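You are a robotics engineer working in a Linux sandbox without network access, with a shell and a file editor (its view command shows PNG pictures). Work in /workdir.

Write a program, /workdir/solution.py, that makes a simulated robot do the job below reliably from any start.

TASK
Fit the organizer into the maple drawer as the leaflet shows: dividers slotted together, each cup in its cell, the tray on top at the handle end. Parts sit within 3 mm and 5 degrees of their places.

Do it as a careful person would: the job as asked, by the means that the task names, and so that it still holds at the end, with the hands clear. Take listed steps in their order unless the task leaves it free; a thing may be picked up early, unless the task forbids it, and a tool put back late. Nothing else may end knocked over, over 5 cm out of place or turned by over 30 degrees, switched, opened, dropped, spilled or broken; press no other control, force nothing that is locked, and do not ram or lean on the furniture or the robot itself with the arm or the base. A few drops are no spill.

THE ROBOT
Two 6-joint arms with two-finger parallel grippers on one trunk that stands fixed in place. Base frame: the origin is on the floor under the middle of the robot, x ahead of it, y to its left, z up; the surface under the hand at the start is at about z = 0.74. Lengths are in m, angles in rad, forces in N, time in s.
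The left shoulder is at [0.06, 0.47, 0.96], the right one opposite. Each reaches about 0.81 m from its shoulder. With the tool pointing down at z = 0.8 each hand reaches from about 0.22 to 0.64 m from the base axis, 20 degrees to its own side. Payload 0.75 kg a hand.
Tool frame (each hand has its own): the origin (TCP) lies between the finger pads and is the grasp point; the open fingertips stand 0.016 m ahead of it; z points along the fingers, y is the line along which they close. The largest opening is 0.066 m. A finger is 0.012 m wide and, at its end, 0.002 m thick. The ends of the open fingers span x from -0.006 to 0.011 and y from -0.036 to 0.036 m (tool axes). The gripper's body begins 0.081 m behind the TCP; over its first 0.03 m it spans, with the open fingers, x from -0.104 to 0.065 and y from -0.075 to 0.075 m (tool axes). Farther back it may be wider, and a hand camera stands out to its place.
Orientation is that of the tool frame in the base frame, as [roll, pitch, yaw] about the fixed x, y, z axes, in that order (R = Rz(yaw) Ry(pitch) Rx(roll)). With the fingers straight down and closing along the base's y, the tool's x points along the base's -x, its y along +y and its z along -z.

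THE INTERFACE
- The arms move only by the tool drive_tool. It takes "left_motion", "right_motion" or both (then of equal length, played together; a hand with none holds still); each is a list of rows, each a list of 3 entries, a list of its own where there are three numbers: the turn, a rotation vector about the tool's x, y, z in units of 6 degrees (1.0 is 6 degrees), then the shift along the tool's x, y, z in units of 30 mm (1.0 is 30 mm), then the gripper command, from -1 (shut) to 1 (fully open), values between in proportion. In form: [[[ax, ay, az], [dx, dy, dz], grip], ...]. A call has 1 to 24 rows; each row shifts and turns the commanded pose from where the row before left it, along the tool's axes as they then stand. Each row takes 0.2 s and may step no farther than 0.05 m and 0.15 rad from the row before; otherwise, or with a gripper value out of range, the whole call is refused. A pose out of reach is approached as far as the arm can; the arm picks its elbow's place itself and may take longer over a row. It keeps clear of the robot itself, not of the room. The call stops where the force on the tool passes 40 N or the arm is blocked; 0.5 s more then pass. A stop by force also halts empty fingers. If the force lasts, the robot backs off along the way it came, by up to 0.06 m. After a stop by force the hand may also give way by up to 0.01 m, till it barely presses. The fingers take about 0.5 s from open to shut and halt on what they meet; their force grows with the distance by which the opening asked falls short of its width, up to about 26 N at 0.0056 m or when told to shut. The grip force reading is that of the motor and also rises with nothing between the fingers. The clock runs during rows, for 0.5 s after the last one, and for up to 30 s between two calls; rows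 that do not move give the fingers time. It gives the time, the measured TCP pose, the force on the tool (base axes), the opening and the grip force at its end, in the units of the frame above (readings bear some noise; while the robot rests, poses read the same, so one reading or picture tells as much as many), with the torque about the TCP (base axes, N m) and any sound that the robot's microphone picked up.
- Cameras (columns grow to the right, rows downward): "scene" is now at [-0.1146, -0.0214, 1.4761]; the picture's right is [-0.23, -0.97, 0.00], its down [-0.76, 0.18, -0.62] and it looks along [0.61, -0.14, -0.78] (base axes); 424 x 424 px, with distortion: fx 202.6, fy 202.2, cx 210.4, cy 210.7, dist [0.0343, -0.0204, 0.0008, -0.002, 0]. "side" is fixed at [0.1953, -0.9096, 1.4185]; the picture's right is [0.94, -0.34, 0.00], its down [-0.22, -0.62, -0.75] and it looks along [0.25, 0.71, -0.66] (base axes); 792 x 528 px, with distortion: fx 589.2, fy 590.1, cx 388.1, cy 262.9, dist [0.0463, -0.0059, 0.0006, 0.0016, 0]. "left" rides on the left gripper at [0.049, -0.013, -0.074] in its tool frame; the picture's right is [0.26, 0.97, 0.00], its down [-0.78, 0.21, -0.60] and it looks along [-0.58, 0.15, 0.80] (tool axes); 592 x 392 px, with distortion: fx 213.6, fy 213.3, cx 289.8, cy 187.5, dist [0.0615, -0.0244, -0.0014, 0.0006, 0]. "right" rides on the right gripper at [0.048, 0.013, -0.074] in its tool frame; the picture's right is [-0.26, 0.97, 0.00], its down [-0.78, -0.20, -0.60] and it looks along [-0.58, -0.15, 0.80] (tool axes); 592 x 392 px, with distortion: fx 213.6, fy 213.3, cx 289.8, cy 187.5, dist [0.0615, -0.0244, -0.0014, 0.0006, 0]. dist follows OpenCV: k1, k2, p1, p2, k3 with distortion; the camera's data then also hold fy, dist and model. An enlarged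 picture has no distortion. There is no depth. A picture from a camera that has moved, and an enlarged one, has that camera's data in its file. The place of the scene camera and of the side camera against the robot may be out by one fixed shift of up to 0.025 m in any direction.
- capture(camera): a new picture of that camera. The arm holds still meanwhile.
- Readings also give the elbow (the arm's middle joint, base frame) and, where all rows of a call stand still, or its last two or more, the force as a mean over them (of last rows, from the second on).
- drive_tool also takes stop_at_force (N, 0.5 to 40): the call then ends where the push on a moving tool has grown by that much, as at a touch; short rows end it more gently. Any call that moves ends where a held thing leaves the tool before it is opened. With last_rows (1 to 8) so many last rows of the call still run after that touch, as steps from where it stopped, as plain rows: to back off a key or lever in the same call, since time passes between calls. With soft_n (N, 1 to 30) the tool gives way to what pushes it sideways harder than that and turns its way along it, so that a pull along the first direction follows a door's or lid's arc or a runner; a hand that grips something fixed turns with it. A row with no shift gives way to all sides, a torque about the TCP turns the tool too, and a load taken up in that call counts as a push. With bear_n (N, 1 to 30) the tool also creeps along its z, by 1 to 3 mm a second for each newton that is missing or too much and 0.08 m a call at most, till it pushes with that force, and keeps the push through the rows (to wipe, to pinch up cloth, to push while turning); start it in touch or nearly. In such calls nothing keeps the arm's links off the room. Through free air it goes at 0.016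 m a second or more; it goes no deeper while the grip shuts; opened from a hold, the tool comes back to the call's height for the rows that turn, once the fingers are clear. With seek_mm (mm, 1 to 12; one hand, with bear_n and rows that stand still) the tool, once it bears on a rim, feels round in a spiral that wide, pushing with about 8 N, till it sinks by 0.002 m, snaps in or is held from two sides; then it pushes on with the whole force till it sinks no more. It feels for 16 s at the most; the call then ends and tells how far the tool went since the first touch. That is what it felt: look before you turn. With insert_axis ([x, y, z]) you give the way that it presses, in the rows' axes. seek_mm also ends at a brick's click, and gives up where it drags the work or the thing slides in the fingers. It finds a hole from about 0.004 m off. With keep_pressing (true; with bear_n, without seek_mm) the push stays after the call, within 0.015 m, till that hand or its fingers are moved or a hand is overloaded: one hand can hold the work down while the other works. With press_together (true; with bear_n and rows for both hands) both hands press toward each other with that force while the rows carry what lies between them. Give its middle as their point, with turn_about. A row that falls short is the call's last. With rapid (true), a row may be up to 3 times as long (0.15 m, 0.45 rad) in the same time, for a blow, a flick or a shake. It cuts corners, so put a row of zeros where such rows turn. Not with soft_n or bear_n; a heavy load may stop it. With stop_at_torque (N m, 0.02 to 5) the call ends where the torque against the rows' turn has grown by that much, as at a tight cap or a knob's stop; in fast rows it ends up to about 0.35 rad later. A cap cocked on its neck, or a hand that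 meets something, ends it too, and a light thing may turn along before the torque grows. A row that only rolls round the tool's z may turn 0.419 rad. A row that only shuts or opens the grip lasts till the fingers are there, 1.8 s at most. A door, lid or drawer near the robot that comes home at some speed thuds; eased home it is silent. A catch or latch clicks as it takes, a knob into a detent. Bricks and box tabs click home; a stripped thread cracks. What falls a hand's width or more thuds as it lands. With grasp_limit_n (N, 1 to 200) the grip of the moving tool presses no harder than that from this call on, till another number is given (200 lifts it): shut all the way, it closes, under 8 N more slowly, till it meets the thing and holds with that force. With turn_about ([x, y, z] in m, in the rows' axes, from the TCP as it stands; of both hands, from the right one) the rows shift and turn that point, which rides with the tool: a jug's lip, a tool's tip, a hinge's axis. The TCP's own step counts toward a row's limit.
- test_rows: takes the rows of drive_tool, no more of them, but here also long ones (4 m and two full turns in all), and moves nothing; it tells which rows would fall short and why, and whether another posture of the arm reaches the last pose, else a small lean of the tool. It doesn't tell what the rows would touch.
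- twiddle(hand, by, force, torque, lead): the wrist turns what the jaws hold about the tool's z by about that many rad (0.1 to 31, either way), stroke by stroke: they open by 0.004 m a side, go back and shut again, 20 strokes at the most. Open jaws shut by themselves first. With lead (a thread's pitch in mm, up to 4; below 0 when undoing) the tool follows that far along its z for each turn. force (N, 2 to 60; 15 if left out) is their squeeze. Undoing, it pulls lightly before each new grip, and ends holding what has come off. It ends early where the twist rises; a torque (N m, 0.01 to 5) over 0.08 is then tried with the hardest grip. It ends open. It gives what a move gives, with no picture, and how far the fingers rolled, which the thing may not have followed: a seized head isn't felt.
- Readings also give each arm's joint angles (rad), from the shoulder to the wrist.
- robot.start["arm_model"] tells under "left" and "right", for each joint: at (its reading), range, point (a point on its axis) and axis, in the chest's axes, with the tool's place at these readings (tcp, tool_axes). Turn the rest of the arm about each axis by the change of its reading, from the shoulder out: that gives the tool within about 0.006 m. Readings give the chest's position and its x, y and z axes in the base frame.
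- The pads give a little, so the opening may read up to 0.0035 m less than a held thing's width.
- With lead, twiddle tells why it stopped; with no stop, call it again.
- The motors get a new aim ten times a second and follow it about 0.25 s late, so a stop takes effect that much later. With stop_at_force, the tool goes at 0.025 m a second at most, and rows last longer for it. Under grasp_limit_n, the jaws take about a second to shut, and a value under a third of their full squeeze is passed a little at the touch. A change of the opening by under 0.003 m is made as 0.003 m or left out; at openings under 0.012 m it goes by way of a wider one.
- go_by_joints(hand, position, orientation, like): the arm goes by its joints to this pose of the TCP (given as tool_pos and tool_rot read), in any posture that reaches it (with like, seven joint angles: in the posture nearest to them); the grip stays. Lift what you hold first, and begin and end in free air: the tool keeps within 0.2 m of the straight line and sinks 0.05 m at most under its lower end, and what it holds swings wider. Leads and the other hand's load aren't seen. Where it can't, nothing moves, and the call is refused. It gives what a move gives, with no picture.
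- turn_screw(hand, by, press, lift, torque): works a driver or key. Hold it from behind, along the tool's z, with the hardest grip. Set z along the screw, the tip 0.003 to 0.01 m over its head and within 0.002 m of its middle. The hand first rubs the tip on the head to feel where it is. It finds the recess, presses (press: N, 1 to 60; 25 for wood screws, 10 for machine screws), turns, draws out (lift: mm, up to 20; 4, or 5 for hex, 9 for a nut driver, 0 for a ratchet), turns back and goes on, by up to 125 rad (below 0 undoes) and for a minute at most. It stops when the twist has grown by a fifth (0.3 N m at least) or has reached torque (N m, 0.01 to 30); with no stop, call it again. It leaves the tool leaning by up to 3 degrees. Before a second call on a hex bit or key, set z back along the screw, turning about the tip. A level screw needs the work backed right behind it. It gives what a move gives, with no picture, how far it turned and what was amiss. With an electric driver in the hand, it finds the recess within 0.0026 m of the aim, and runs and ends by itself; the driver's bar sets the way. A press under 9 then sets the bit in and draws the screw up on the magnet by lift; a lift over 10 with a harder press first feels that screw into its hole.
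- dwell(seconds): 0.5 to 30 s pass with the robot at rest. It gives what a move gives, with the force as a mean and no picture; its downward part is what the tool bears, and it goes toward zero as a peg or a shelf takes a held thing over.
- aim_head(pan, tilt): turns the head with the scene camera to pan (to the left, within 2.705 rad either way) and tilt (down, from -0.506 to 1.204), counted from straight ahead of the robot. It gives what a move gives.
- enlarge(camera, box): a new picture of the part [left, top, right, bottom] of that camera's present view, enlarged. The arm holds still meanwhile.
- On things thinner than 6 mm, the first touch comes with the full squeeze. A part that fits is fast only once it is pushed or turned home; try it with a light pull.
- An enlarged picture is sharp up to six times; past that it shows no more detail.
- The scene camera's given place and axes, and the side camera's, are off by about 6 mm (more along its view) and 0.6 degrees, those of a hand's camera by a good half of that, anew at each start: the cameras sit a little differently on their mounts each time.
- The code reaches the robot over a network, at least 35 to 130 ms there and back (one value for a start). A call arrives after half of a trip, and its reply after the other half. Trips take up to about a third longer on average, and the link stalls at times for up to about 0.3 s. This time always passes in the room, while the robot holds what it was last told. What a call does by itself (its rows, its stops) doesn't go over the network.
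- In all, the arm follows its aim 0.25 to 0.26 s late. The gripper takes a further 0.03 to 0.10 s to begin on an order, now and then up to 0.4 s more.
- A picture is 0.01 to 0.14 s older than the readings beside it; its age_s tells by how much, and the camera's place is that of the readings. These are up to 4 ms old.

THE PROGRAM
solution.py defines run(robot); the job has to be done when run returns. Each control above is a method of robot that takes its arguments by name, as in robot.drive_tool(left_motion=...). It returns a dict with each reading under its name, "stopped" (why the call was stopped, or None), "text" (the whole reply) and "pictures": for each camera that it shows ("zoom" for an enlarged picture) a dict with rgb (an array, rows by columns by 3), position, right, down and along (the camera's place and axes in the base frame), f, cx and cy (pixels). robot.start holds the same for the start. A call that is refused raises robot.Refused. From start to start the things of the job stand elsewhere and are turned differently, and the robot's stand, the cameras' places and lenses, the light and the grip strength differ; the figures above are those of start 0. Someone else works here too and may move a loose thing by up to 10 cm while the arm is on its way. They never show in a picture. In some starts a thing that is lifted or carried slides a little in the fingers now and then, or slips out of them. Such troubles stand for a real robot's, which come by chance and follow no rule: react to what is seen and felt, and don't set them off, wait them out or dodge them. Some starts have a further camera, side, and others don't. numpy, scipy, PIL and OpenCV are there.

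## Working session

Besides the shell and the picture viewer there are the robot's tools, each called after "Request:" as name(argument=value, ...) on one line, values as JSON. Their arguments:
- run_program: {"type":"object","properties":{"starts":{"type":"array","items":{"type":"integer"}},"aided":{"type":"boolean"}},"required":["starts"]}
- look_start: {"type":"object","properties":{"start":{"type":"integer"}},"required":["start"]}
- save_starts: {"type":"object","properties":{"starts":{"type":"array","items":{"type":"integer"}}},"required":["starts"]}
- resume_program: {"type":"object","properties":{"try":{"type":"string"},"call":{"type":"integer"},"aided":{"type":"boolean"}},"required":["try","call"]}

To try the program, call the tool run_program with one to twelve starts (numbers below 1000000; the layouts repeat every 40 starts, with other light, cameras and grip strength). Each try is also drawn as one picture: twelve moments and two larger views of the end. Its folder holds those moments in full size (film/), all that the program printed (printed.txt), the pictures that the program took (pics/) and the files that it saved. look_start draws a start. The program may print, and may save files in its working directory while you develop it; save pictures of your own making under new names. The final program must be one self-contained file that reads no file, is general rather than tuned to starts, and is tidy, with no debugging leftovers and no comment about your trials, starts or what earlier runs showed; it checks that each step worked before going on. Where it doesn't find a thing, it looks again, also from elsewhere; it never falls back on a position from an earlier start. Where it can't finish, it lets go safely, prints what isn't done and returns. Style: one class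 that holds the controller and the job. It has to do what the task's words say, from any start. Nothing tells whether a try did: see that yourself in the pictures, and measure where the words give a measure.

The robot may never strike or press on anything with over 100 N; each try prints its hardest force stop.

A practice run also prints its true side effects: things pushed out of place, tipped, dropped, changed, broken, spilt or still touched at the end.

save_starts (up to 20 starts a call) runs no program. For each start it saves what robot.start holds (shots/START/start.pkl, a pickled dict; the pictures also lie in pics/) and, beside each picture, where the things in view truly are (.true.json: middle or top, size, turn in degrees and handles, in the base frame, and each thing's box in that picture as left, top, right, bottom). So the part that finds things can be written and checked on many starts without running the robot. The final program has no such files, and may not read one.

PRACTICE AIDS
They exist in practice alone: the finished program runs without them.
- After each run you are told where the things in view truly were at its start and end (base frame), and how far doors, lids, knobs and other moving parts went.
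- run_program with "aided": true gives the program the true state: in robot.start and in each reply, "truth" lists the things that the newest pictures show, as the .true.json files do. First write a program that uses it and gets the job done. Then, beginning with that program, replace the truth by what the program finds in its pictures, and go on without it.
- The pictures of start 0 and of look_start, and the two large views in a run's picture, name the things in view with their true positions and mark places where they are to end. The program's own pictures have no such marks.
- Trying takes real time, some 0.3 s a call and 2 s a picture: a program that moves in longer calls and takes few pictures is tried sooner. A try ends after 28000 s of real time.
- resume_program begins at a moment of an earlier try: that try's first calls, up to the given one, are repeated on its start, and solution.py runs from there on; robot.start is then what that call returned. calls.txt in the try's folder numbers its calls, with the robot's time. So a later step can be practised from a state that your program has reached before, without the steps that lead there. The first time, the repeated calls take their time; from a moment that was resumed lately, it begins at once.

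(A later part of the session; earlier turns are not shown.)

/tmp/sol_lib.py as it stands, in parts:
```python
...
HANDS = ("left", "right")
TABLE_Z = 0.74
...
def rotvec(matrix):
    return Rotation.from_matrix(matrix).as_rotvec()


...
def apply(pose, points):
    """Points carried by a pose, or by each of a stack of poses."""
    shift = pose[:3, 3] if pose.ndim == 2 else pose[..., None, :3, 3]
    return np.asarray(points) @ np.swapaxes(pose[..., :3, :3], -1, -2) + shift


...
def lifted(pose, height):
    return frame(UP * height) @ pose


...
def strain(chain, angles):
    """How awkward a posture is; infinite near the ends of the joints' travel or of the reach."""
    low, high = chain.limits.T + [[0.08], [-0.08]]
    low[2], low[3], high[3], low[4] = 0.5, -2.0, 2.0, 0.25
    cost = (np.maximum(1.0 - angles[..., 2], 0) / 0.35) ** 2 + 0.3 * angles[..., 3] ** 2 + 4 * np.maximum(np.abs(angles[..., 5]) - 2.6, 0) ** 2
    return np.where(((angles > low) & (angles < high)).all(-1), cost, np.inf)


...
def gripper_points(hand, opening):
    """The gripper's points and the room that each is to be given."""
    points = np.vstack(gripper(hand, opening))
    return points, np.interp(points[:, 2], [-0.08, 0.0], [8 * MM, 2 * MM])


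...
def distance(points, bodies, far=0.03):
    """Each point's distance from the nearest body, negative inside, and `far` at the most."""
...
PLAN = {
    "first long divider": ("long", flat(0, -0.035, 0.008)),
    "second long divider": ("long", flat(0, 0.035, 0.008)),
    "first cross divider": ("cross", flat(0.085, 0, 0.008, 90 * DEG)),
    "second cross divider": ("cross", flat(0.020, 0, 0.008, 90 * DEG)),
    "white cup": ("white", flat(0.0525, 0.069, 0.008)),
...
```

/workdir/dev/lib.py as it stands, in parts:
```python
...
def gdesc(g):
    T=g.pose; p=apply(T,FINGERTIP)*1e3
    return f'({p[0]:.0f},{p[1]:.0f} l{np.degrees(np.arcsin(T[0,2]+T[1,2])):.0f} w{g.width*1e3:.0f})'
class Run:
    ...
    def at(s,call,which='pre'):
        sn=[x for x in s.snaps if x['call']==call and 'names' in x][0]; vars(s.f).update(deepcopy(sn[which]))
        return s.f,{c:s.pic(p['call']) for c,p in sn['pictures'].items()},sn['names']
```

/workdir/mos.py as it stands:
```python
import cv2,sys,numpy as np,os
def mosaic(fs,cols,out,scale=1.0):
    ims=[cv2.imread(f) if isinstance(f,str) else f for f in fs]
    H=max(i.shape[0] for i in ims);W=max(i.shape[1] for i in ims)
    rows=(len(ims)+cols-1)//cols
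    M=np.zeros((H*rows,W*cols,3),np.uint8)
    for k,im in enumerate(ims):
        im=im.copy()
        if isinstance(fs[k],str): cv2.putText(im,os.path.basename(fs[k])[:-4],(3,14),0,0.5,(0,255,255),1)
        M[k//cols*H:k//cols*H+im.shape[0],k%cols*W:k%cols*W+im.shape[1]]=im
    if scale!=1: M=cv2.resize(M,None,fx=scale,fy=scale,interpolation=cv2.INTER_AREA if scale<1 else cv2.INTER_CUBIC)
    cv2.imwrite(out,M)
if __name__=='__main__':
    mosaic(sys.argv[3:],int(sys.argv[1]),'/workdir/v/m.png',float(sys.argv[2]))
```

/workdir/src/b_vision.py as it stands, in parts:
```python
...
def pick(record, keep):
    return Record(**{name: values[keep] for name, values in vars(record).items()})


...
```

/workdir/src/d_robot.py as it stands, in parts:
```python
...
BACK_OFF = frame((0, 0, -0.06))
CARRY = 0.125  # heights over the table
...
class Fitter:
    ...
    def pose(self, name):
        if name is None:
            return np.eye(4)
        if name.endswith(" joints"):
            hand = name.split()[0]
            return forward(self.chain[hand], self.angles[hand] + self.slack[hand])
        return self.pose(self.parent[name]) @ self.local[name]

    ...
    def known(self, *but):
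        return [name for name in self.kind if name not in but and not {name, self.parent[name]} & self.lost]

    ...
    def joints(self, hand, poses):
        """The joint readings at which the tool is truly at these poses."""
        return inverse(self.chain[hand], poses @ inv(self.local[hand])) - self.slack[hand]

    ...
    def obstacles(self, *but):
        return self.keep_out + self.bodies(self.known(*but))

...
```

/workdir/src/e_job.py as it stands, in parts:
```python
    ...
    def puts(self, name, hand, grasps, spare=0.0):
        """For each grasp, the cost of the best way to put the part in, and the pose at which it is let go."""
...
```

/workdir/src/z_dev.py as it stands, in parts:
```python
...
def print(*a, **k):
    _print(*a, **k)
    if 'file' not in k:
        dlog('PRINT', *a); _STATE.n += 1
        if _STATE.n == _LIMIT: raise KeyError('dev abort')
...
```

View /workdir/runs/016_start34/film.png

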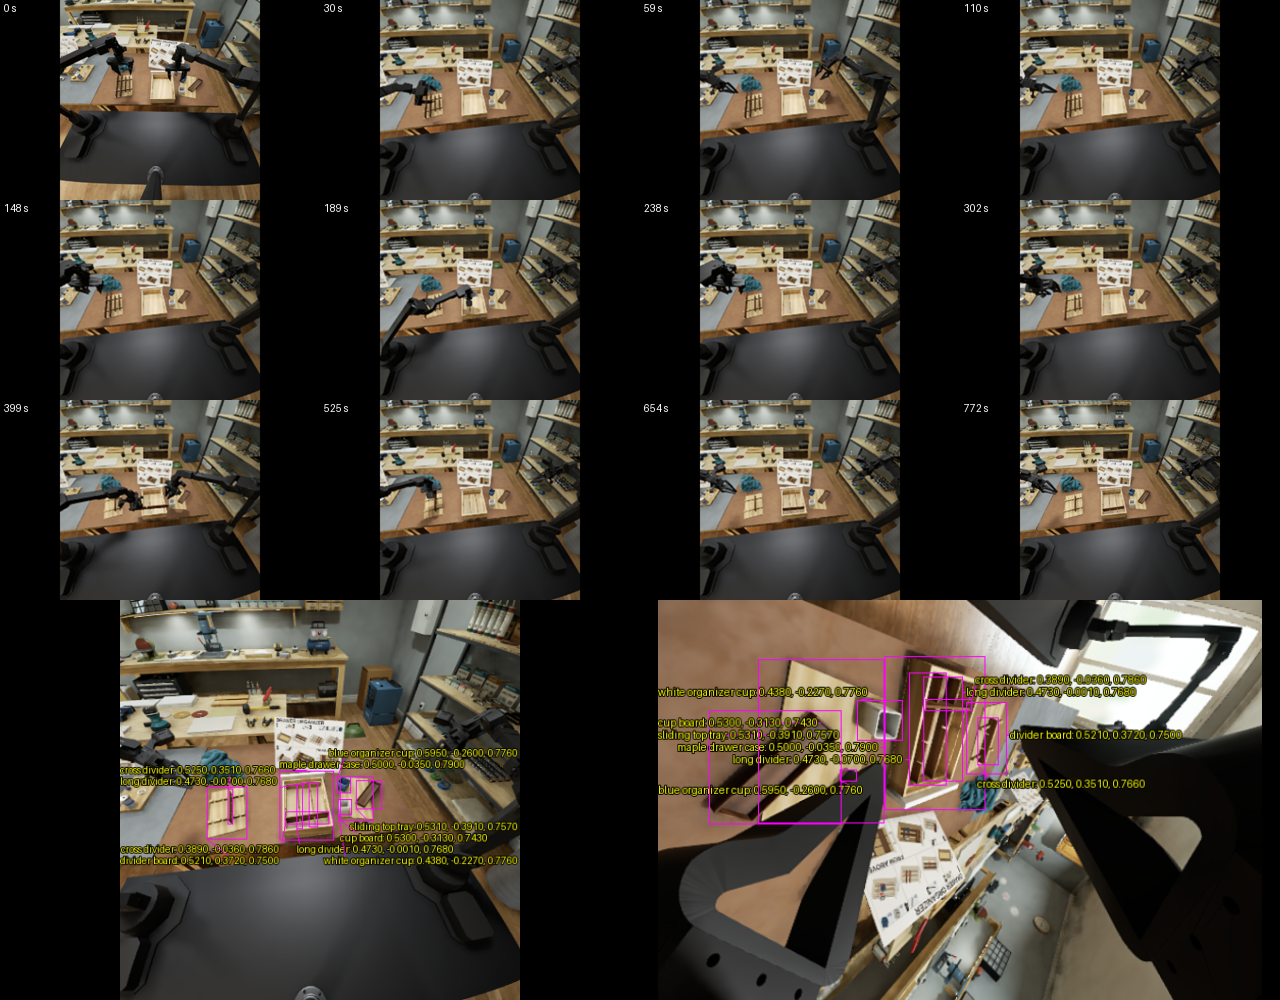

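```bash
cd /workdir; cut -c1-220 runs/016_start7/dev.txt | grep -v ' mv \|travel\|jaws' | sed -n 14,110p | cut -c1-200
```

```text
[27]   look 0.1s R D:0.85/220 = 0.81 [137] inn [ 0.8 -0.6  0.1 -0.   0.   0. ]   vs truth [0 3 0] tilt 0
[29]   slack [  1.  -4.   1.   9.  -1. -62.] mount [-7.2 -1.   8.6 -0.2 -0.2 -0. ] trim [[1.0, -7.0, -4.0, 1.0, 2.0, -4.0], [-1.0, -2.0, 1.0, 2.0, 0.0, -3.0]]
[29] INSTALL ['first long divider'] t=77.5
[32] LOCATE ['rack'] t=77.5
[37]   look 2.4s S rack:0.89/216 fld:0.91/122 sld:0.69/120 fcd:0.91/82 scd:0.85/82 | L rack:0.84/251 fld:0.67/105 sld:0.80/107 fcd:0.74/72 scd:0.69/32 | R rack:0.80/25 fld:0.96/98 sld:0.55/58 fcd:0.97
[37] LOCATE ['white cup'] t=90.3
[42]   look 1.0s S wc:0.90/58 | L wc:0.90/68 | R wc:0.75/215 = 0.84 [166, 164] inn [ 0.47 -0.34  0.74]   vs truth [ 4  2 -4] tilt 0
[42] LOCATE ['blue cup'] t=101.2
[47]   look 1.3s S bc:0.92/64 | L bc:1.00/47 | R bc:0.95/154 = 0.94 [184, 183, 185] inn [ 0.64 -0.36  0.74]   vs truth [ 4  1 -4] tilt 0
[47] LOCATE ['tray'] t=107.5
[52]   look 1.4s S tray:0.89/179 | L tray:0.35/209 | R tray:0.76/308 = 0.66 [213] inn [ 0.49 -0.48  0.74]   vs truth [ 0  2 -1] tilt 10
[57]   look 0.9s S tray:0.17/174 | L tray:0.68/180 | R tray:0.23/115 = 0.36 [49] inn [0.46 0.1  0.75]   vs truth [-37 586   1] tilt 10
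[62]   look 1.5s S tray:0.55/159 | L tray:0.35/144 | R tray:0.20/271 = 0.36 [0, 47] inn [ 0.56 -0.5   0.74]   vs truth [ 66 -11  -7] tilt 10
[67]   look 0.9s S tray:0.40/163 | L tray:0.29/258 | R tray:0.39/215 = 0.36 [0] inn [ 0.81 -0.08  0.74]   vs truth [317 406  -2] tilt 10
[72]   look 2.1s S rack:0.87/213 fld:0.92/121 sld:0.62/108 fcd:0.94/81 scd:0.86/81 | L rack:0.82/256 fld:0.69/104 sld:0.79/85 fcd:0.67/73 scd:0.62/40 | R rack:0.78/23 fld:0.95/101 sld:0.84/61 fcd:0.99
[72] PLAN first long divider 5.2s cost 45.0 left tip [-90.   0.  17.] z [ 0.34  0.   -0.94] w 6 > tip [10.  0. 17.] z [-0.26  0.   -0.97] w 6 at [ 0.44 -0.04  0.91]
[72] GRASP ['first long divider', 'left'] t=146.4
[78]   look 2.6s S rack:0.88/210 fld:0.86/102 sld:0.66/62 fcd:0.90/82 scd:0.85/82 | L rack:0.69/118 fld:0.58/104 sld:0.92/52 fcd:0.69/95 scd:0.89/85 | R rack:0.90/20 fld:0.94/99 sld:0.65/60 fcd:0.97/7
[83]   look 1.2s S rack:0.89/199 fld:0.82/88 sld:0.59/58 fcd:0.93/82 scd:0.88/81 | L rack:0.72/95 fld:0.58/119 sld:0.92/51 fcd:0.81/108 scd:0.90/91 | R rack:0.90/20 fld:0.93/96 sld:0.92/51 fcd:0.97/73
[87]   look 2.2s S rack:0.86/189 fld:0.80/87 sld:0.61/46 fcd:0.93/83 scd:0.83/71 | L rack:0.80/101 fld:0.61/136 sld:0.96/50 fcd:0.87/118 scd:0.72/93 | R rack:0.96/23 fld:0.92/84 sld:0.93/40 fcd:0.95/7
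[89] PLAN first long divider 0.6s cost 45.4 left tip [-88.  -0.  17.] z [ 0.34  0.   -0.94] w 0 > tip [10.  0. 17.] z [-0.26  0.   -0.97] w 6 at [ 0.44 -0.04  0.91]
[89] HAND_OVER ['first long divider'] t=178.4
[95]   look 0.9s S fld:0.95/111 | L fld:0.88/85 | R fld:0.88/163 = 0.89 [23, 200] inn [ -0.9  -2.2 -24.   -1.4   0.7  -0.4]   vs truth [ 0  3 -1] tilt 16
[95] GRASP ['first long divider', 'right'] t=193.9
[101]   look 0.5s S fld:0.90/84 | L fld:0.88/92 | R fld:0.77/136 = 0.84 [144, 147] inn [0.1 0.1 0.3 0.1 0.  0. ]   vs truth [ 1  2 -1] tilt 16
[105]   look 0.5s S fld:0.90/72 | L fld:0.86/91 | R fld:0.79/135 = 0.84 [133, 133] inn [-0.5  0.  -0.1 -0.   0.1  0. ]   vs truth [ 0  3 -1] tilt 16
[111]   look 0.5s S fld:0.90/71 | L fld:0.90/92 | R fld:0.67/139 = 0.81 [133, 131] inn [ 0.3 -0.1  0.4  0.  -0.2 -0. ]   vs truth [0 3 1] tilt 16
[116] PLAN first long divider 1.4s cost 47.0 right tip [ 9.  0. 16.] z [-0.26 -0.   -0.96] w 0 > tip [-40.   0.  17.] z [ 0.57  0.   -0.82] w 6 at [ 0.38 -0.1   0.92]
[116] HAND_OVER ['first long divider'] t=222.9
[120]   look 0.3s S fld:0.91/89 | L  | R fld:0.45/55 = 0.67 [51, 63] inn [-0.8  0.  -0.  -0.   0.5  0.2]   vs truth [0 3 0] tilt 22
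[120] GRASP ['first long divider', 'left'] t=227.3
[125]   look 0.5s S fld:0.83/47 | L fld:0.80/116 | R fld:0.45/55 = 0.68 [86, 71] inn [ 0.2 -0.   0.4 -0.  -0.1  0. ]   vs truth [-1  3  1] tilt 22
[129]   look 0.4s S fld:0.75/44 | L fld:0.59/124 | R fld:0.40/55 = 0.56 [62, 57] inn [1.1 0.1 0.  0.1 0.2 0.1]   vs truth [0 2 1] tilt 22
[133]   look 0.5s S fld:0.72/36 | L fld:0.70/84 | R fld:0.42/55 = 0.59 [55, 56] inn [-0.6 -0.  -0.2  0.   0.   0. ]   vs truth [0 2 1] tilt 22
[139] PLAN first long divider 1.5s cost 45.9 left tip [-38.   0.  16.] z [ 0.57 -0.   -0.82] w 0 > tip [30.  0. 17.] z [-0.34  0.   -0.94] w 6 at [0.32 0.08 0.91]
[139] HAND_OVER ['first long divider'] t=252.3
[143]   look 0.8s S fld:0.92/104 | L fld:0.45/76 | R fld:0.87/160 = 0.74 [159, 133] inn [ 1.4 -0.3 -1.7 -0.3 -0.3 -0.5]   vs truth [ 1  2 -1] tilt 7
[143] GRASP ['first long divider', 'right'] t=257.7
[149]   look 0.8s S fld:0.87/99 | L fld:0.49/76 | R fld:0.50/142 = 0.61 [134, 122] inn [-0.  -0.1  0.3 -0.2  0.2 -0.1]   vs truth [ 0  2 -1] tilt 7
[154]   look 0.7s S fld:0.87/68 | L fld:0.47/75 | R fld:0.55/139 = 0.62 [112, 110] inn [0.2 0.  0.1 0.1 0.1 0.1]   vs truth [ 0  1 -1] tilt 7
[158]   look 0.6s S fld:0.80/51 | L fld:0.48/75 | R fld:0.63/145 = 0.63 [116, 106] inn [ 0.  -0.   0.1 -0.  -0.  -0. ]   vs truth [ 0  1 -1] tilt 7
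[163] PLAN first long divider 1.6s cost 46.3 right tip [31.  0. 17.] z [-0.34  0.   -0.94] w 0 > tip [-40.   0.  17.] z [ 0.42  0.   -0.91] w 6 at [ 0.31 -0.01  0.91]
[163] HAND_OVER ['first long divider'] t=283.4
[166]   look 0.6s S fld:0.88/110 | R fld:0.70/57 = 0.78 [91, 91] inn [-0.4 -0.6 -0.5 -0.8 -0.3  0.4]   vs truth [ 0  1 -1] tilt 3
[166] GRASP ['first long divider', 'left'] t=288.0
[171]   look 0.8s S fld:0.96/110 | L fld:0.60/96 | R fld:0.74/54 = 0.76 [92, 115] inn [-0.1 -0.   0.2 -0.1  0.   0. ]   vs truth [0 1 0] tilt 3
[177]   look 0.7s S fld:0.88/75 | L fld:0.46/134 | R fld:0.68/57 = 0.66 [101, 81] inn [ 0.  -0.   0.1 -0.   0.1  0. ]   vs truth [0 1 0] tilt 3
[182]   look 0.6s S fld:0.84/62 | L fld:0.64/130 | R fld:0.69/54 = 0.71 [110, 106] inn [ 0.2 -0.1 -0.  -0.2 -0.2 -0. ]   vs truth [ 1  2 -1] tilt 3
[188] INSTALL ['first long divider'] t=318.3
[188] PLAN first long divider 1.3s cost 46.0 left tip [-41.  -0.  15.] z [ 0.41  0.   -0.91] w 0 > tip [30.  0. 17.] z [-0.42  0.   -0.91] w 6 at [ 0.3  -0.    0.91]
[188] HAND_OVER ['first long divider'] t=318.3
[192]   look 0.7s S fld:0.93/103 | L fld:0.48/96 | R fld:0.92/141 = 0.77 [202, 193] inn [ 0.7 -0.1 -0.2  0.2 -0.2 -0.1]   vs truth [ 1  1 -1] tilt 1
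[192] GRASP ['first long divider', 'right'] t=320.8
[198]   look 0.9s S fld:0.82/102 | L fld:0.48/95 | R fld:0.70/104 = 0.66 [84, 143] inn [-0.1 -0.2  0.7 -0.5 -0.1 -0. ]   vs truth [ 1  1 -1] tilt 1
[202]   look 0.9s S fld:0.83/78 | L fld:0.48/94 | R fld:0.51/138 = 0.60 [122, 107] inn [ 0.2 -0.2  0.  -0.3 -0.1 -0. ]   vs truth [1 1 0] tilt 1
[206]   look 0.7s S fld:0.85/65 | L fld:0.51/91 | R fld:0.68/147 = 0.67 [128, 126] inn [ 0.1 -0.2 -0.1 -0.2  0.1 -0. ]   vs truth [1 1 0] tilt 1
[211] PLAN first long divider 1.8s cost 46.2 right tip [29. -0. 17.] z [-0.42  0.   -0.91] w 0 > tip [-30.   0.  17.] z [ 0.5   0.   -0.87] w 6 at [ 0.31 -0.    0.91]
[211] HAND_OVER ['first long divider'] t=348.1
[214]   look 0.4s S fld:0.86/108 | R fld:0.68/57 = 0.76 [86, 87] inn [-0.9 -0.6 -0.1 -0.9  0.2  0.3]   vs truth [0 2 0] tilt 3
[214] GRASP ['first long divider', 'left'] t=351.1
[219]   look 1.0s S fld:0.92/89 | L fld:0.67/101 | R fld:0.66/58 = 0.74 [81, 113] inn [ 0.2 -0.3  0.2 -0.7  0.1  0. ]   vs truth [ 1  1 -1] tilt 3
[223]   look 1.4s S fld:0.87/70 | L fld:0.57/127 | R fld:0.68/57 = 0.70 [104, 95] inn [-0.   0.3  0.1  0.5  0.1 -0. ]   vs truth [1 2 0] tilt 3
[227]   look 0.5s S fld:0.80/60 | L fld:0.66/133 | R fld:0.70/56 = 0.71 [108, 106] inn [ 0.  -0.   0.   0.1 -0.   0.1]   vs truth [1 1 0] tilt 3
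[233] PLAN first long divider 1.0s cost 46.0 left tip [-29.  -0.  17.] z [ 0.5   0.   -0.87] w 0 > tip [30.  0. 17.] z [-0.42  0.   -0.91] w 6 at [ 0.31 -0.    0.91]
[233] HAND_OVER ['first long divider'] t=377.2
[237]   look 0.7s S fld:0.92/100 | L fld:0.42/102 | R fld:0.92/123 = 0.74 [169, 169] inn [ 0.6 -0.1 -0.4 -0.1 -0.1 -0.1]   vs truth [2 2 0] tilt 3
[237] GRASP ['first long divider', 'right'] t=379.8
[243]   look 1.0s S fld:0.91/99 | L fld:0.41/106 | R fld:0.43/143 = 0.57 [68, 46] inn [-0.1 -0.3 -0.1 -0.2 -0.3 -0.2]   vs truth [ 1  2 -1] tilt 3
[247]   look 0.9s S fld:0.80/75 | L fld:0.39/105 | R fld:0.45/137 = 0.54 [47, 47] inn [ 0.1 -0.1  0.2 -0.   0.  -0. ]   vs truth [1 2 0] tilt 3
[251]   look 1.0s S fld:0.60/58 | L fld:0.43/100 | R fld:0.64/148 = 0.55 [90, 77] inn [-1.  -0.7  0.1 -1.   2.4 -0.4]   vs truth [1 2 0] tilt 3
[256] PLAN first long divider 1.5s cost 46.2 right tip [29. -0. 17.] z [-0.39  0.   -0.92] w 0 > tip [-30.   0.  17.] z [ 0.5   0.   -0.87] w 6 at [ 0.31 -0.    0.91]
[256] HAND_OVER ['first long divider'] t=407.6
[259]   look 0.4s S fld:0.88/105 | R fld:0.68/62 = 0.76 [88, 90] inn [ 0.7 -0.6  0.2 -1.  -2.   0.3]   vs truth [0 1 0] tilt 3
[259] GRASP ['first long divider', 'left'] t=410.6
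[264]   look 0.8s S fld:0.88/99 | L fld:0.61/87 | R fld:0.66/58 = 0.70 [81, 103] inn [-0.   0.   0.   0.  -0.   0.1]   vs truth [1 1 0] tilt 3
[268]   look 0.5s S fld:0.86/70 | L fld:0.46/125 | R fld:0.69/58 = 0.66 [98, 93] inn [-0.1 -0.  -0.1  0.   0.  -0. ]   vs truth [1 1 0] tilt 3
[273]   look 0.5s S fld:0.84/57 | L fld:0.63/129 | R fld:0.67/60 = 0.70 [104, 104] inn [ 0.1 -0.1  0.2 -0.2  0.1  0. ]   vs truth [1 1 0] tilt 3
[279] INSTALL ['first long divider'] t=438.3
[279] PLAN first long divider 1.0s cost 46.0 left tip [-30.  -0.  17.] z [ 0.5   0.   -0.87] w 0 > tip [30.  0. 17.] z [-0.42  0.   -0.91] w 6 at [ 0.31 -0.    0.91]
[279] HAND_OVER ['first long divider'] t=438.3
[283]   look 1.3s S fld:0.91/99 | L fld:0.40/105 | R fld:0.90/119 = 0.73 [161, 170] inn [ 0.6 -0.3 -0.2 -0.1 -0.1 -0.1]   vs truth [2 1 0] tilt 3
[283] GRASP ['first long divider', 'right'] t=440.8
[289]   look 1.0s S fld:0.51/89 | L fld:0.55/73 | R fld:0.57/133 = 0.53 [55, 116] inn [-0.5 -2.4 -0.7 -3.6 -0.   0.1]   vs truth [1 1 0] tilt 3
[294]   look 0.9s S fld:0.60/80 | L fld:0.43/98 | R fld:0.58/146 = 0.53 [104, 104] inn [ 0.9  1.  -0.6  1.8 -1.9  0.2]   vs truth [ 2  1 -1] tilt 3
[298]   look 0.7s S fld:0.83/60 | L fld:0.46/100 | R fld:0.67/152 = 0.65 [126, 126] inn [-0.8  0.2  0.7  0.2  2.  -0.2]   vs truth [ 2  2 -1] tilt 3
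[303] PLAN first long divider 1.2s cost 46.2 right tip [30. -0. 17.] z [-0.39  0.   -0.92] w 0 > tip [-30.   0.  17.] z [ 0.5   0.   -0.87] w 6 at [ 0.31 -0.    0.91]
[303] HAND_OVER ['first long divider'] t=469.3
[306]   look 0.3s S fld:0.89/105 | R fld:0.75/59 = 0.80 [89, 90] inn [-0.4 -0.5  0.4 -0.6  0.3  0.4]   vs truth [2 1 0] tilt 4
[306] GRASP ['first long divider', 'left'] t=472.1
[311]   look 0.6s S fld:0.86/95 | L fld:0.68/87 | R fld:0.71/56 = 0.74 [76, 98] inn [ 0.1  0.1  0.2 -0.  -0.1 -0. ]   vs truth [2 1 0] tilt 4
[315]   look 0.8s S fld:0.85/71 | L fld:0.47/125 | R fld:0.76/58 = 0.68 [104, 66] inn [ 0.1 -0.1 -0.2 -0.2 -0.1 -0. ]   vs truth [2 1 0] tilt 4
[320]   look 0.5s S fld:0.81/58 | L fld:0.63/133 | R fld:0.70/57 = 0.71 [106, 102] inn [-0.  -0.1  0.2 -0.2  0.  -0. ]   vs truth [ 1  1 -1] tilt 4
[326] PLAN first long divider 1.1s cost 46.0 left tip [-29.  -0.  16.] z [ 0.5   0.   -0.86] w 0 > tip [30.  0. 17.] z [-0.42  0.   -0.91] w 6 at [0.31 0.   0.92]
[326] HAND_OVER ['first long divider'] t=499.3
[330]   look 1.1s S fld:0.84/100 | L fld:0.42/105 | R fld:0.91/200 = 0.71 [192, 155] inn [ 0.5 -0.2  0.4  0.3  0.5  0.1]   vs truth [1 2 1] tilt 3
[330] GRASP ['first long divider', 'right'] t=502.0
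[336]   look 0.9s S fld:0.76/96 | L fld:0.36/114 | R fld:0.58/132 = 0.56 [63, 102] inn [ 0.4 -1.1 -1.6 -2.8 -0.6 -0.2]   vs truth [ 1  2 -2] tilt 3
```

```bash
cd /workdir; python mos.py 1 0.7 runs/016_start34/fit180.jpg runs/016_start34/fit209.jpg runs/016_start34/fit215.jpg runs/016_start34/fit277.jpg
```

```text
(no output)
```

View /workdir/v/m.png

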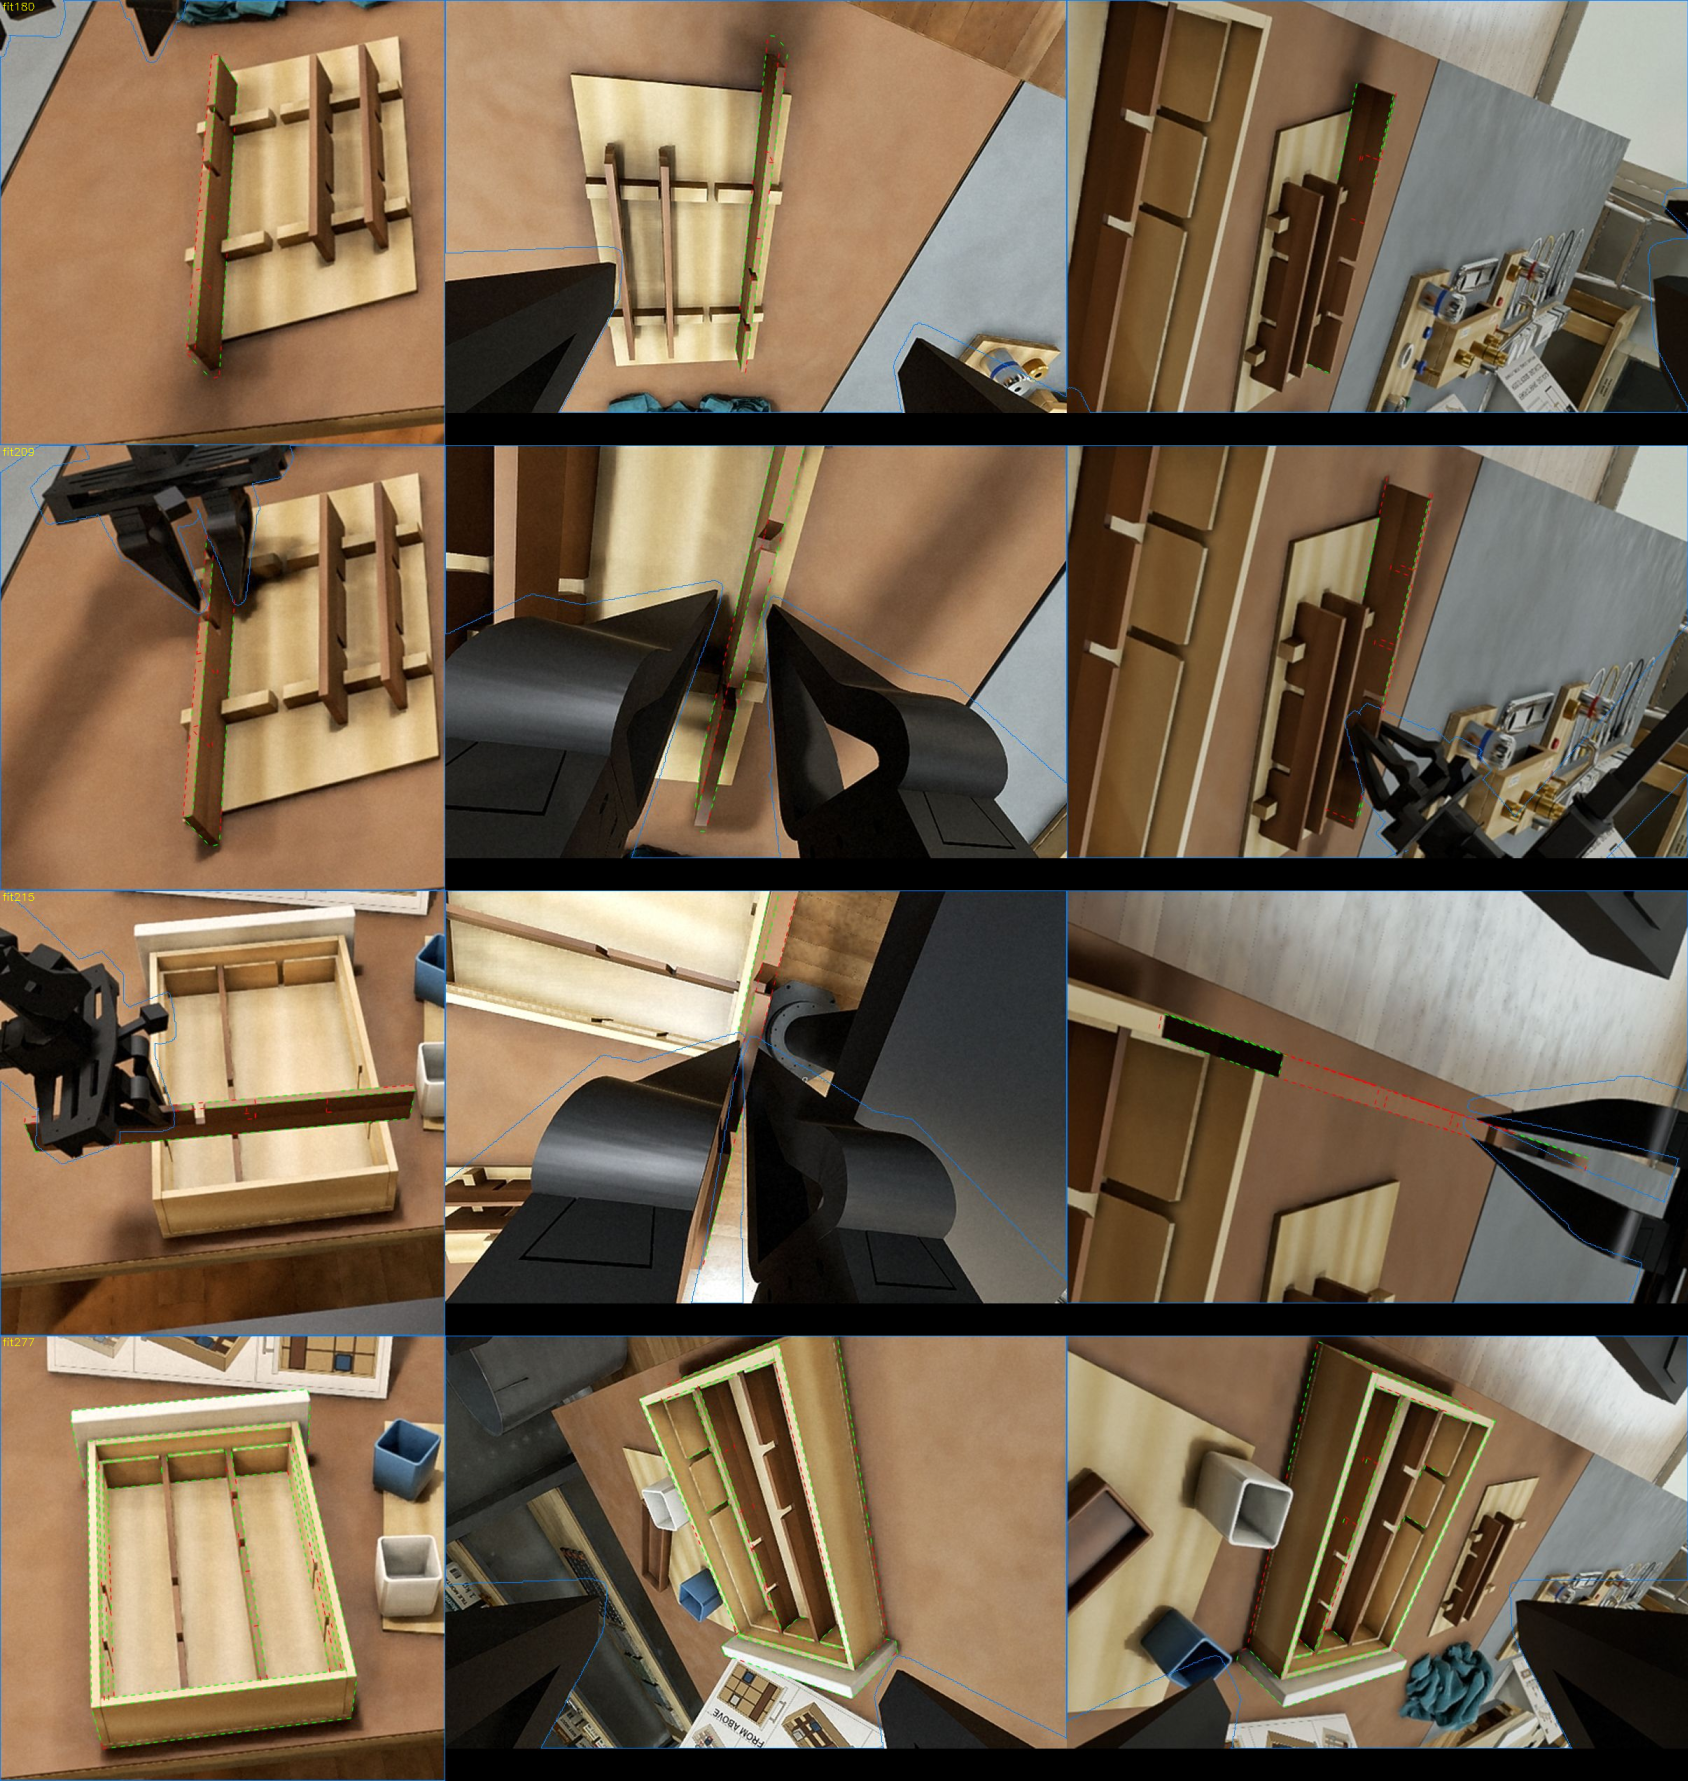

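```bash
cd /workdir; cat > dev/t30.py <<'E'
from lib import *
R=Run('016_start7'); f,p,n=R.at(72,'post')
for x in f.known(): print(x, f.pose(x)[:3,3], np.degrees(rotvec(f.pose(x)[:3,:3])))
print([ (b[0].low,b[0].high) for b in f.keep_out]); print(f.slack)
name='first long divider'; g=f.grasps['long']; pose=f.pose('drawer')@PLAN[name][1]
for hand in HANDS:
    tools=pose@g.pose
    stops = np.array([tools, tools @ BACK_OFF, lifted(tools, TABLE_Z + CARRY - pose[2, 3])])
    J=f.joints(hand,stops); c=strain(f.chain[hand],J).mean(0); print(hand,np.isfinite(c).sum(), c.min())
    k=c.argmin(); print(J[:,k])
    points, room = gripper_points(hand, .026)
    for nm,ob in zip(['t','robot','leaf']+f.known(name), f.obstacles(name)):
        print(nm,(distance(apply(tools[k], points), [ob], 0.014) - room).min())
E
cd dev; python t30.py
```

```text
drawer [ 0.518 -0.037  0.74 ] [  0.021   0.13  106.942]
rack [0.547 0.286 0.74 ] [-0.055 -0.016 -8.57 ]
first long divider [0.55  0.307 0.747] [-0.284  0.065 -8.519]
second long divider [0.557 0.348 0.746] [-0.04  -0.059 -8.513]
first cross divider [0.538 0.224 0.746] [-0.33   0.053 -8.552]
second cross divider [0.544 0.265 0.746] [-0.125  0.003 -8.553]
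white cup [ 0.465 -0.338  0.742] [ 0.086 -0.522 63.819]
blue cup [ 0.644 -0.361  0.742] [-0.442 -0.082 79.015]
tray [ 0.493 -0.483  0.744] [ 5.908 -7.571 80.759]
[(array([[-1, -2,  0]]), array([[2.   , 2.   , 0.738]])), (array([[-1, -2,  0]]), array([[0.185, 2.   , 0.84 ]])), (array([[ 0.76 , -0.365,  0.   ]]), array([[2.   , 0.235, 1.02 ]]))]
{'left': array([-0.   ,  0.001,  0.003, -0.007, -0.003, -0.052]), 'right': array([ 0.   ,  0.   , -0.002,  0.008, -0.001, -0.064])}
left 161 0.006576305514324972
[[0.633 0.893 1.104 0.136 1.009 2.488]
 [0.621 0.771 1.127 0.131 1.108 2.49 ]
 [0.633 0.746 0.976 0.121 1.282 2.525]]
t 0.006
robot 0.006
leaf 0.006
drawer -0.0069631470345715004
rack 0.006
second long divider 0.006
first cross divider 0.006
second cross divider 0.006
white cup 0.006
blue cup 0.006
tray 0.006
right 0 inf
[[ 0.727  1.415  0.198 -0.654  1.814  1.997]
 [ 0.778  1.346  0.198 -0.653  1.9    1.997]
 [ 0.727  1.239  0.198 -0.689  1.953  1.883]]
t 0.006
robot 0.006
leaf 0.006
drawer 0.0041697777844047785
rack 0.006
second long divider 0.006
first cross divider 0.006
second cross divider 0.006
white cup 0.006
blue cup 0.006
tray 0.006
```

```bash
cd /workdir; cat >> dev/t30.py <<'E'
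print('---')
for hand in HANDS:
    tools=pose@g.pose
    stops = np.array([tools, tools @ BACK_OFF, lifted(tools, TABLE_Z + CARRY - pose[2, 3])])
    J=f.joints(hand,stops); c=strain(f.chain[hand],J).mean(0)
    points, room = gripper_points(hand, .026)
    gap=(distance(apply(tools, points), f.obstacles(name), 0.014) - room).min(1)
    ok=np.isfinite(c)&(g.opening==.026)&(g.pose[:,2,2]<0)
    order=np.argsort(-np.where(ok,gap,-1))[:6]
    for k in order: print(hand,gdesc(pick(g,k)),round(gap[k]*1e3,1),c[k],J[0,k])
    ok=(gap>0)&(g.opening==.026)&(g.pose[:,2,2]<0)
    order=np.argsort(-np.where(ok,J[0,:,2],-1))[:6]
    for k in order: print('  free',hand,gdesc(pick(g,k)),round(gap[k]*1e3,1),c[k],J[:,k].tolist() and J[0,k], J[1,k])
    print(f.puts(name,hand,g)[0].min())
print(f.chain['left'].limits)
E
cd dev; python t30.py | sed -n '/---/,$p'; cat t16.py
```

```text
---
left (-140,0 l-40 w6) 4.2 inf [ 0.795  1.412  0.192  0.386  0.932 -0.562]
left (-140,0 l-35 w6) 3.9 inf [ 0.804  1.395  0.192  0.318  1.017 -0.511]
left (-140,0 l-30 w6) 3.7 inf [ 0.814  1.382  0.192  0.259  1.102 -0.47 ]
left (-140,0 l-25 w6) 3.5 inf [ 0.825  1.37   0.192  0.207  1.187 -0.438]
left (-140,0 l-20 w6) 2.9 inf [ 0.835  1.361  0.192  0.16   1.272 -0.412]
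left (-140,0 l-15 w6) 0.8 inf [ 0.844  1.355  0.192  0.118  1.355 -0.391]
  free left (-140,0 l-40 w6) 4.2 inf [ 0.795  1.412  0.192  0.386  0.932 -0.562] [ 0.768  1.345  0.192  0.386  1.004 -0.562]
  free left (-140,0 l-35 w6) 3.9 inf [ 0.804  1.395  0.192  0.318  1.017 -0.511] [ 0.782  1.325  0.192  0.318  1.091 -0.511]
  free left (-140,0 l-30 w6) 3.7 inf [ 0.814  1.382  0.192  0.259  1.102 -0.47 ] [ 0.795  1.308  0.192  0.259  1.178 -0.471]
  free left (-140,0 l-25 w6) 3.5 inf [ 0.825  1.37   0.192  0.207  1.187 -0.438] [ 0.809  1.295  0.192  0.207  1.264 -0.438]
  free left (-140,0 l-20 w6) 2.9 inf [ 0.835  1.361  0.192  0.16   1.272 -0.412] [ 0.823  1.285  0.192  0.161  1.349 -0.412]
  free left (-140,0 l-15 w6) 0.8 inf [ 0.844  1.355  0.192  0.118  1.355 -0.391] [ 0.836  1.279  0.192  0.118  1.432 -0.391]
1.336832150914805
right (-140,0 l-40 w6) 4.2 inf [ 0.727  1.415  0.198 -0.654  1.814  1.997]
right (-140,0 l-35 w6) 3.9 inf [ 0.705  1.398  0.198 -0.577  1.785  1.988]
right (-140,0 l-30 w6) 3.7 inf [ 0.683  1.383  0.198 -0.499  1.757  1.977]
right (-140,0 l-25 w6) 3.5 inf [ 0.658  1.37   0.198 -0.42   1.729  1.963]
right (-140,0 l-20 w6) 2.9 inf [ 0.633  1.36   0.198 -0.34   1.702  1.947]
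right (-140,0 l-15 w6) 0.8 inf [ 0.605  1.351  0.198 -0.259  1.676  1.928]
  free right (-140,0 l-40 w6) 4.2 inf [ 0.727  1.415  0.198 -0.654  1.814  1.997] [ 0.778  1.346  0.198 -0.653  1.9    1.997]
  free right (-140,0 l-35 w6) 3.9 inf [ 0.705  1.398  0.198 -0.577  1.785  1.988] [ 0.753  1.324  0.198 -0.577  1.873  1.988]
  free right (-140,0 l-30 w6) 3.7 inf [ 0.683  1.383  0.198 -0.499  1.757  1.977] [ 0.725  1.304  0.198 -0.5    1.846  1.977]
  free right (-140,0 l-25 w6) 3.5 inf [ 0.658  1.37   0.198 -0.42   1.729  1.963] [ 0.695  1.287  0.198 -0.422  1.82   1.963]
  free right (-140,0 l-20 w6) 2.9 inf [ 0.633  1.36   0.198 -0.34   1.702  1.947] [ 0.663  1.273  0.198 -0.342  1.794  1.947]
  free right (-140,0 l-15 w6) 0.8 inf [ 0.605  1.351  0.198 -0.259  1.676  1.928] [ 0.629  1.261  0.198 -0.261  1.77   1.928]
inf
[[-3.054  3.054]
 [-1.815  1.222]
 [ 0.035  3.107]
 [-3.054  3.054]
 [-1.833  2.199]
 [-3.054  3.054]]
from lib import *
for s in map(int,sys.argv[1:]):
    f=staged(s); t0=time.time(); out=[]
    for n in PLAN:
        try:
            p=f.plan(n); out.append(f'{p.cost:.1f}:'+p.hand[0]+gdesc(p.grasp)+('>'+gdesc(p.second) if p.meeting is not None else '^' if p.place[2,3]>PLAN[n][1][2,3]+.01 else ''))
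        except RuntimeError: out.append('NONE')
        f.set(n,'drawer',f.pose('drawer')@PLAN[n][1],spread(1,1))
    print(s,f'{time.time()-t0:.0f}s',' '.join(out),flush=True)
```

```bash
cd /workdir; for s in 13 17; do echo == $s; cut -c1-250 runs/016_start$s/dev.txt | grep  'PLAN\|PRESS\|REPLY\|PRINT\|INSPECT\|LET_GO' | cut -c1-150; done; cd dev; python t16.py 7 14 5
```

```text
== 13
[61] PLAN first long divider 6.5s cost 4.9 left tip [-40.   0.  17.] z [ 0.5   0.   -0.87] w 6 > tip [30.  0. 17.] z [-0.17  0.   -0.98] w 6 at [ 0.46
[78] PLAN first long divider 2.0s cost 6.0 left tip [-38.  -0.  18.] z [ 0.5   0.   -0.87] w 0 > tip [30.  0. 17.] z [-0.17  0.   -0.98] w 6 at [ 0.46
[102] PLAN first long divider 0.0s cost 0.0 right tip [29.  0. 15.] z [-0.17  0.   -0.98] w 0 z 0.008
[136] LET_GO ['first long divider', 'drawer'] t=241.4
[141] INSPECT ['first long divider'] t=255.3
[144] PRESS ['first long divider'] t=255.3
[155] INSPECT ['first long divider'] t=286.7
[158] PRESS ['first long divider'] t=286.7
[170] INSPECT ['first long divider'] t=319.1
[178] PLAN second long divider 8.0s cost 4.7 left tip [-50.   0.  17.] z [ 0.34  0.   -0.94] w 6 > tip [30.  0. 17.] z [-0.42  0.   -0.91] w 6 at [ 0.
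[194] PLAN second long divider 2.7s cost 6.1 left tip [-49.   0.  18.] z [ 0.35 -0.   -0.94] w 0 > tip [30.  0. 17.] z [-0.42  0.   -0.91] w 6 at [ 0.
[220] PLAN second long divider 0.0s cost 0.2 right tip [29.  0. 16.] z [-0.42  0.   -0.91] w 0 z 0.008
[259] LET_GO ['second long divider', 'drawer'] t=453.1
[264] INSPECT ['second long divider'] t=466.9
[272] PLAN first cross divider 7.9s cost 4.4 left tip [-90.   0.  17.] z [ 0.42  0.   -0.91] w 6 > tip [ 0.  0. 17.] z [-0.26  0.   -0.97] w 6 at [ 0.
[290] PLAN first cross divider 2.2s cost 5.4 left tip [-90.  -0.  17.] z [ 0.43 -0.   -0.9 ] w 0 > tip [ 0.  0. 17.] z [-0.26  0.   -0.97] w 6 at [ 0.
[316] PLAN first cross divider 0.0s cost 0.0 right tip [-1.  0. 17.] z [-0.26 -0.   -0.96] w 0 z 0.008
[350] LET_GO ['first cross divider', 'drawer'] t=604.1
[355] INSPECT ['first cross divider'] t=633.5
[363] PLAN second cross divider 8.3s cost 4.4 left tip [-90.   0.  17.] z [ 0.34  0.   -0.94] w 6 > tip [ 0.  0. 17.] z [-0.26  0.   -0.97] w 6 at [ 0
[379] PLAN second cross divider 2.2s cost 5.7 left tip [-88.  -0.  17.] z [ 0.34  0.   -0.94] w 0 > tip [ 0.  0. 17.] z [-0.26  0.   -0.97] w 6 at [ 0
[404] PLAN second cross divider 0.0s cost 0.0 right tip [ 1.  0. 17.] z [-0.26 -0.   -0.97] w 0 z 0.008
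[435] LET_GO ['second cross divider', 'drawer'] t=763.7
[440] INSPECT ['second cross divider'] t=777.5
[448] PLAN white cup 0.9s cost 1.9 right tip [ 0.  0. 44.] z [-0.26  0.   -0.97] w 55 z 0.008
[462] PLAN white cup 0.0s cost 1.0 right tip [ 0. -0. 43.] z [-0.26 -0.   -0.96] w 0 z 0.008
[491] LET_GO ['white cup', 'drawer'] t=844.5
[495] INSPECT ['white cup'] t=857.7
[501] PLAN white cup 0.9s cost 4.2 right tip [  0. -26.  44.] z [-0.42  0.   -0.91] w 3 z 0.008
[517] PLAN white cup 0.0s cost 0.7 right tip [ -1. -26.  44.] z [-0.42 -0.   -0.91] w 0 z 0.008
[542] LET_GO ['white cup', 'drawer'] t=919.5
[546] INSPECT ['white cup'] t=931.6
[554] PLAN blue cup 2.7s cost 0.5 right tip [ 0.  0. 44.] z [ 0.  0. -1.] w 55 z 0.008
[570] PLAN blue cup 0.0s cost 0.0 right tip [ 0. -0. 46.] z [-0.  0. -1.] w 0 z 0.008
[597] LET_GO ['blue cup', 'drawer'] t=996.2
[600] INSPECT ['blue cup'] t=1006.5
[607] PLAN tray 1.9s cost 1.0 right tip [ 26. -20.  11.] z [ 0.    0.34 -0.94] w 4 z 0.048
[622] PLAN tray 0.0s cost 0.0 right tip [ 26. -19.   8.] z [-0.    0.35 -0.94] w 0 z 0.048
[645] LET_GO ['tray', 'drawer'] t=1066.0
[650] INSPECT ['tray'] t=1079.7
[653] INSPECT ['first cross divider', 'second cross divider', 'white cup', 'blue cup', 'tray'] t=1079.7
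[657] PRINT Every part is in its place.
[657] PRINT real 1957 cpu 306 calls 657 sim 1086.8
== 17
[60] PLAN first long divider 6.3s cost 4.6 left tip [-50.   0.  17.] z [ 0.42  0.   -0.91] w 6 > tip [30.  0. 17.] z [-0.34  0.   -0.94] w 6 at [ 0.31
[76] PLAN first long divider 1.5s cost 5.8 left tip [-47.   0.  18.] z [ 0.43 -0.   -0.9 ] w 0 > tip [30.  0. 17.] z [-0.34  0.   -0.94] w 6 at [ 0.31
[102] PLAN first long divider 0.0s cost 0.0 right tip [33. -0. 18.] z [-0.34  0.   -0.94] w 0 z 0.008
[132] LET_GO ['first long divider', 'drawer'] t=247.3
[137] INSPECT ['first long divider'] t=261.7
[145] PLAN second long divider 4.7s cost 5.3 left tip [-20.   0.  17.] z [ 0.42  0.   -0.91] w 6 > tip [40.  0. 17.] z [-0.5   0.   -0.87] w 6 at [0.2
[161] PLAN second long divider 1.4s cost 6.7 left tip [-19.   0.  18.] z [ 0.43 -0.   -0.9 ] w 0 > tip [40.  0. 17.] z [-0.5   0.   -0.87] w 6 at [0.2
[190] PLAN second long divider 0.0s cost 0.3 right tip [39. -0. 18.] z [-0.5  -0.   -0.87] w 0 z 0.008
[227] LET_GO ['second long divider', 'drawer'] t=392.9
[232] INSPECT ['second long divider'] t=408.2
[240] PLAN first cross divider 5.7s cost 4.4 left tip [-90.   0.  17.] z [ 0.42  0.   -0.91] w 6 > tip [ 0.  0. 17.] z [-0.26  0.   -0.97] w 6 at [ 0.
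[258] PLAN first cross divider 2.8s cost 5.4 left tip [-90.   0.  18.] z [ 0.43 -0.   -0.9 ] w 0 > tip [ 0.  0. 17.] z [-0.26  0.   -0.97] w 6 at [ 0.
[285] PLAN first cross divider 0.0s cost 0.0 right tip [-1.  0. 18.] z [-0.27 -0.   -0.96] w 0 z 0.008
[319] LET_GO ['first cross divider', 'drawer'] t=542.0
[324] INSPECT ['first cross divider'] t=556.3
[332] PLAN second cross divider 7.7s cost 4.2 left tip [-50.   0.  17.] z [ 0.34  0.   -0.94] w 6 > tip [50.  0. 17.] z [-0.26  0.   -0.97] w 6 at [ 0
[350] PLAN second cross divider 1.9s cost 5.9 left tip [-50.   0.  15.] z [ 0.34 -0.   -0.94] w 0 > tip [50.  0. 17.] z [-0.26  0.   -0.97] w 6 at [ 0
[375] PLAN second cross divider 0.0s cost 0.0 right tip [50.  0. 15.] z [-0.26 -0.   -0.97] w 0 z 0.008
[408] LET_GO ['second cross divider', 'drawer'] t=688.8
[413] INSPECT ['second cross divider'] t=703.9
[421] PLAN white cup 0.9s cost 2.5 right tip [26.  0. 44.] z [ 0.    0.34 -0.94] w 3 z 0.008
[437] PLAN white cup 0.0s cost 0.5 right tip [26. -0. 45.] z [-0.    0.34 -0.94] w 0 z 0.008
[470] LET_GO ['white cup', 'drawer'] t=776.2
[475] INSPECT ['white cup'] t=791.2
[482] PLAN blue cup 2.3s cost 3.4 right tip [-26.  -8.  44.] z [ 0.   -0.5  -0.87] w 3 z 0.008
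[501] PLAN blue cup 0.0s cost 0.6 right tip [-26.  -9.  45.] z [ 0.   -0.5  -0.87] w 0 z 0.008
[529] LET_GO ['blue cup', 'drawer'] t=857.1
[534] INSPECT ['blue cup'] t=872.1
[540] PLAN blue cup 2.8s cost 1.9 right tip [  0. -26.  44.] z [ 0.  0. -1.] w 3 z 0.008
[555] PLAN blue cup 0.0s cost 0.2 right tip [ -0. -26.  43.] z [-0. -0. -1.] w 0 z 0.008
[578] LET_GO ['blue cup', 'drawer'] t=931.9
[583] INSPECT ['blue cup'] t=946.1
[591] PLAN tray 1.5s cost 2.2 right tip [-26.  80.  11.] z [ 0.   -0.26 -0.97] w 4 z 0.048
[610] PLAN tray 0.0s cost 0.3 right tip [-26.  81.  11.] z [ 0.   -0.26 -0.97] w 0 z 0.048
[638] LET_GO ['tray', 'drawer'] t=1018.5
[643] INSPECT ['tray'] t=1033.4
[646] INSPECT ['first cross divider', 'second cross divider', 'white cup', 'blue cup', 'tray'] t=1033.4
[651] PRINT Every part is in its place.
[651] PRINT real 1843 cpu 269 calls 651 sim 1041.2
7 29s 45.1:l(-90,0 l20 w6)>(10,0 l-15 w6) 6.7:l(40,0 l-5 w6)>(-20,0 l35 w6) 0.9:l(10,0 l20 w6) 4.2:l(-50,0 l20 w6)>(50,0 l-15 w6) 1.7:r(0,0 l10 w55) 10.3:r(0,0 l-50 w55)^ 0.4:r(0,-40 l0 w56)
14 24s 1.8:l(-50,0 l20 w6) 0.3:l(-10,0 l15 w6) 44.8:l(-50,0 l30 w6)>(20,0 l-10 w6) 1.1:l(-50,0 l20 w6) NONE 10.3:r(8,26 l40 w3)^ 1.1:r(-26,20 l-20 w4)
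5 22s 0.9:l(30,0 l-25 w6) 0.2:l(0,0 l-15 w6) 0.0:l(0,0 l-5 w6) 0.4:l(-10,0 l-20 w6) 2.8:r(26,-8 l15 w3) 9.2:r(-8,0 l50 w54)>(26,8 l-15 w3) 0.1:r(0,0 l0 w56)
```

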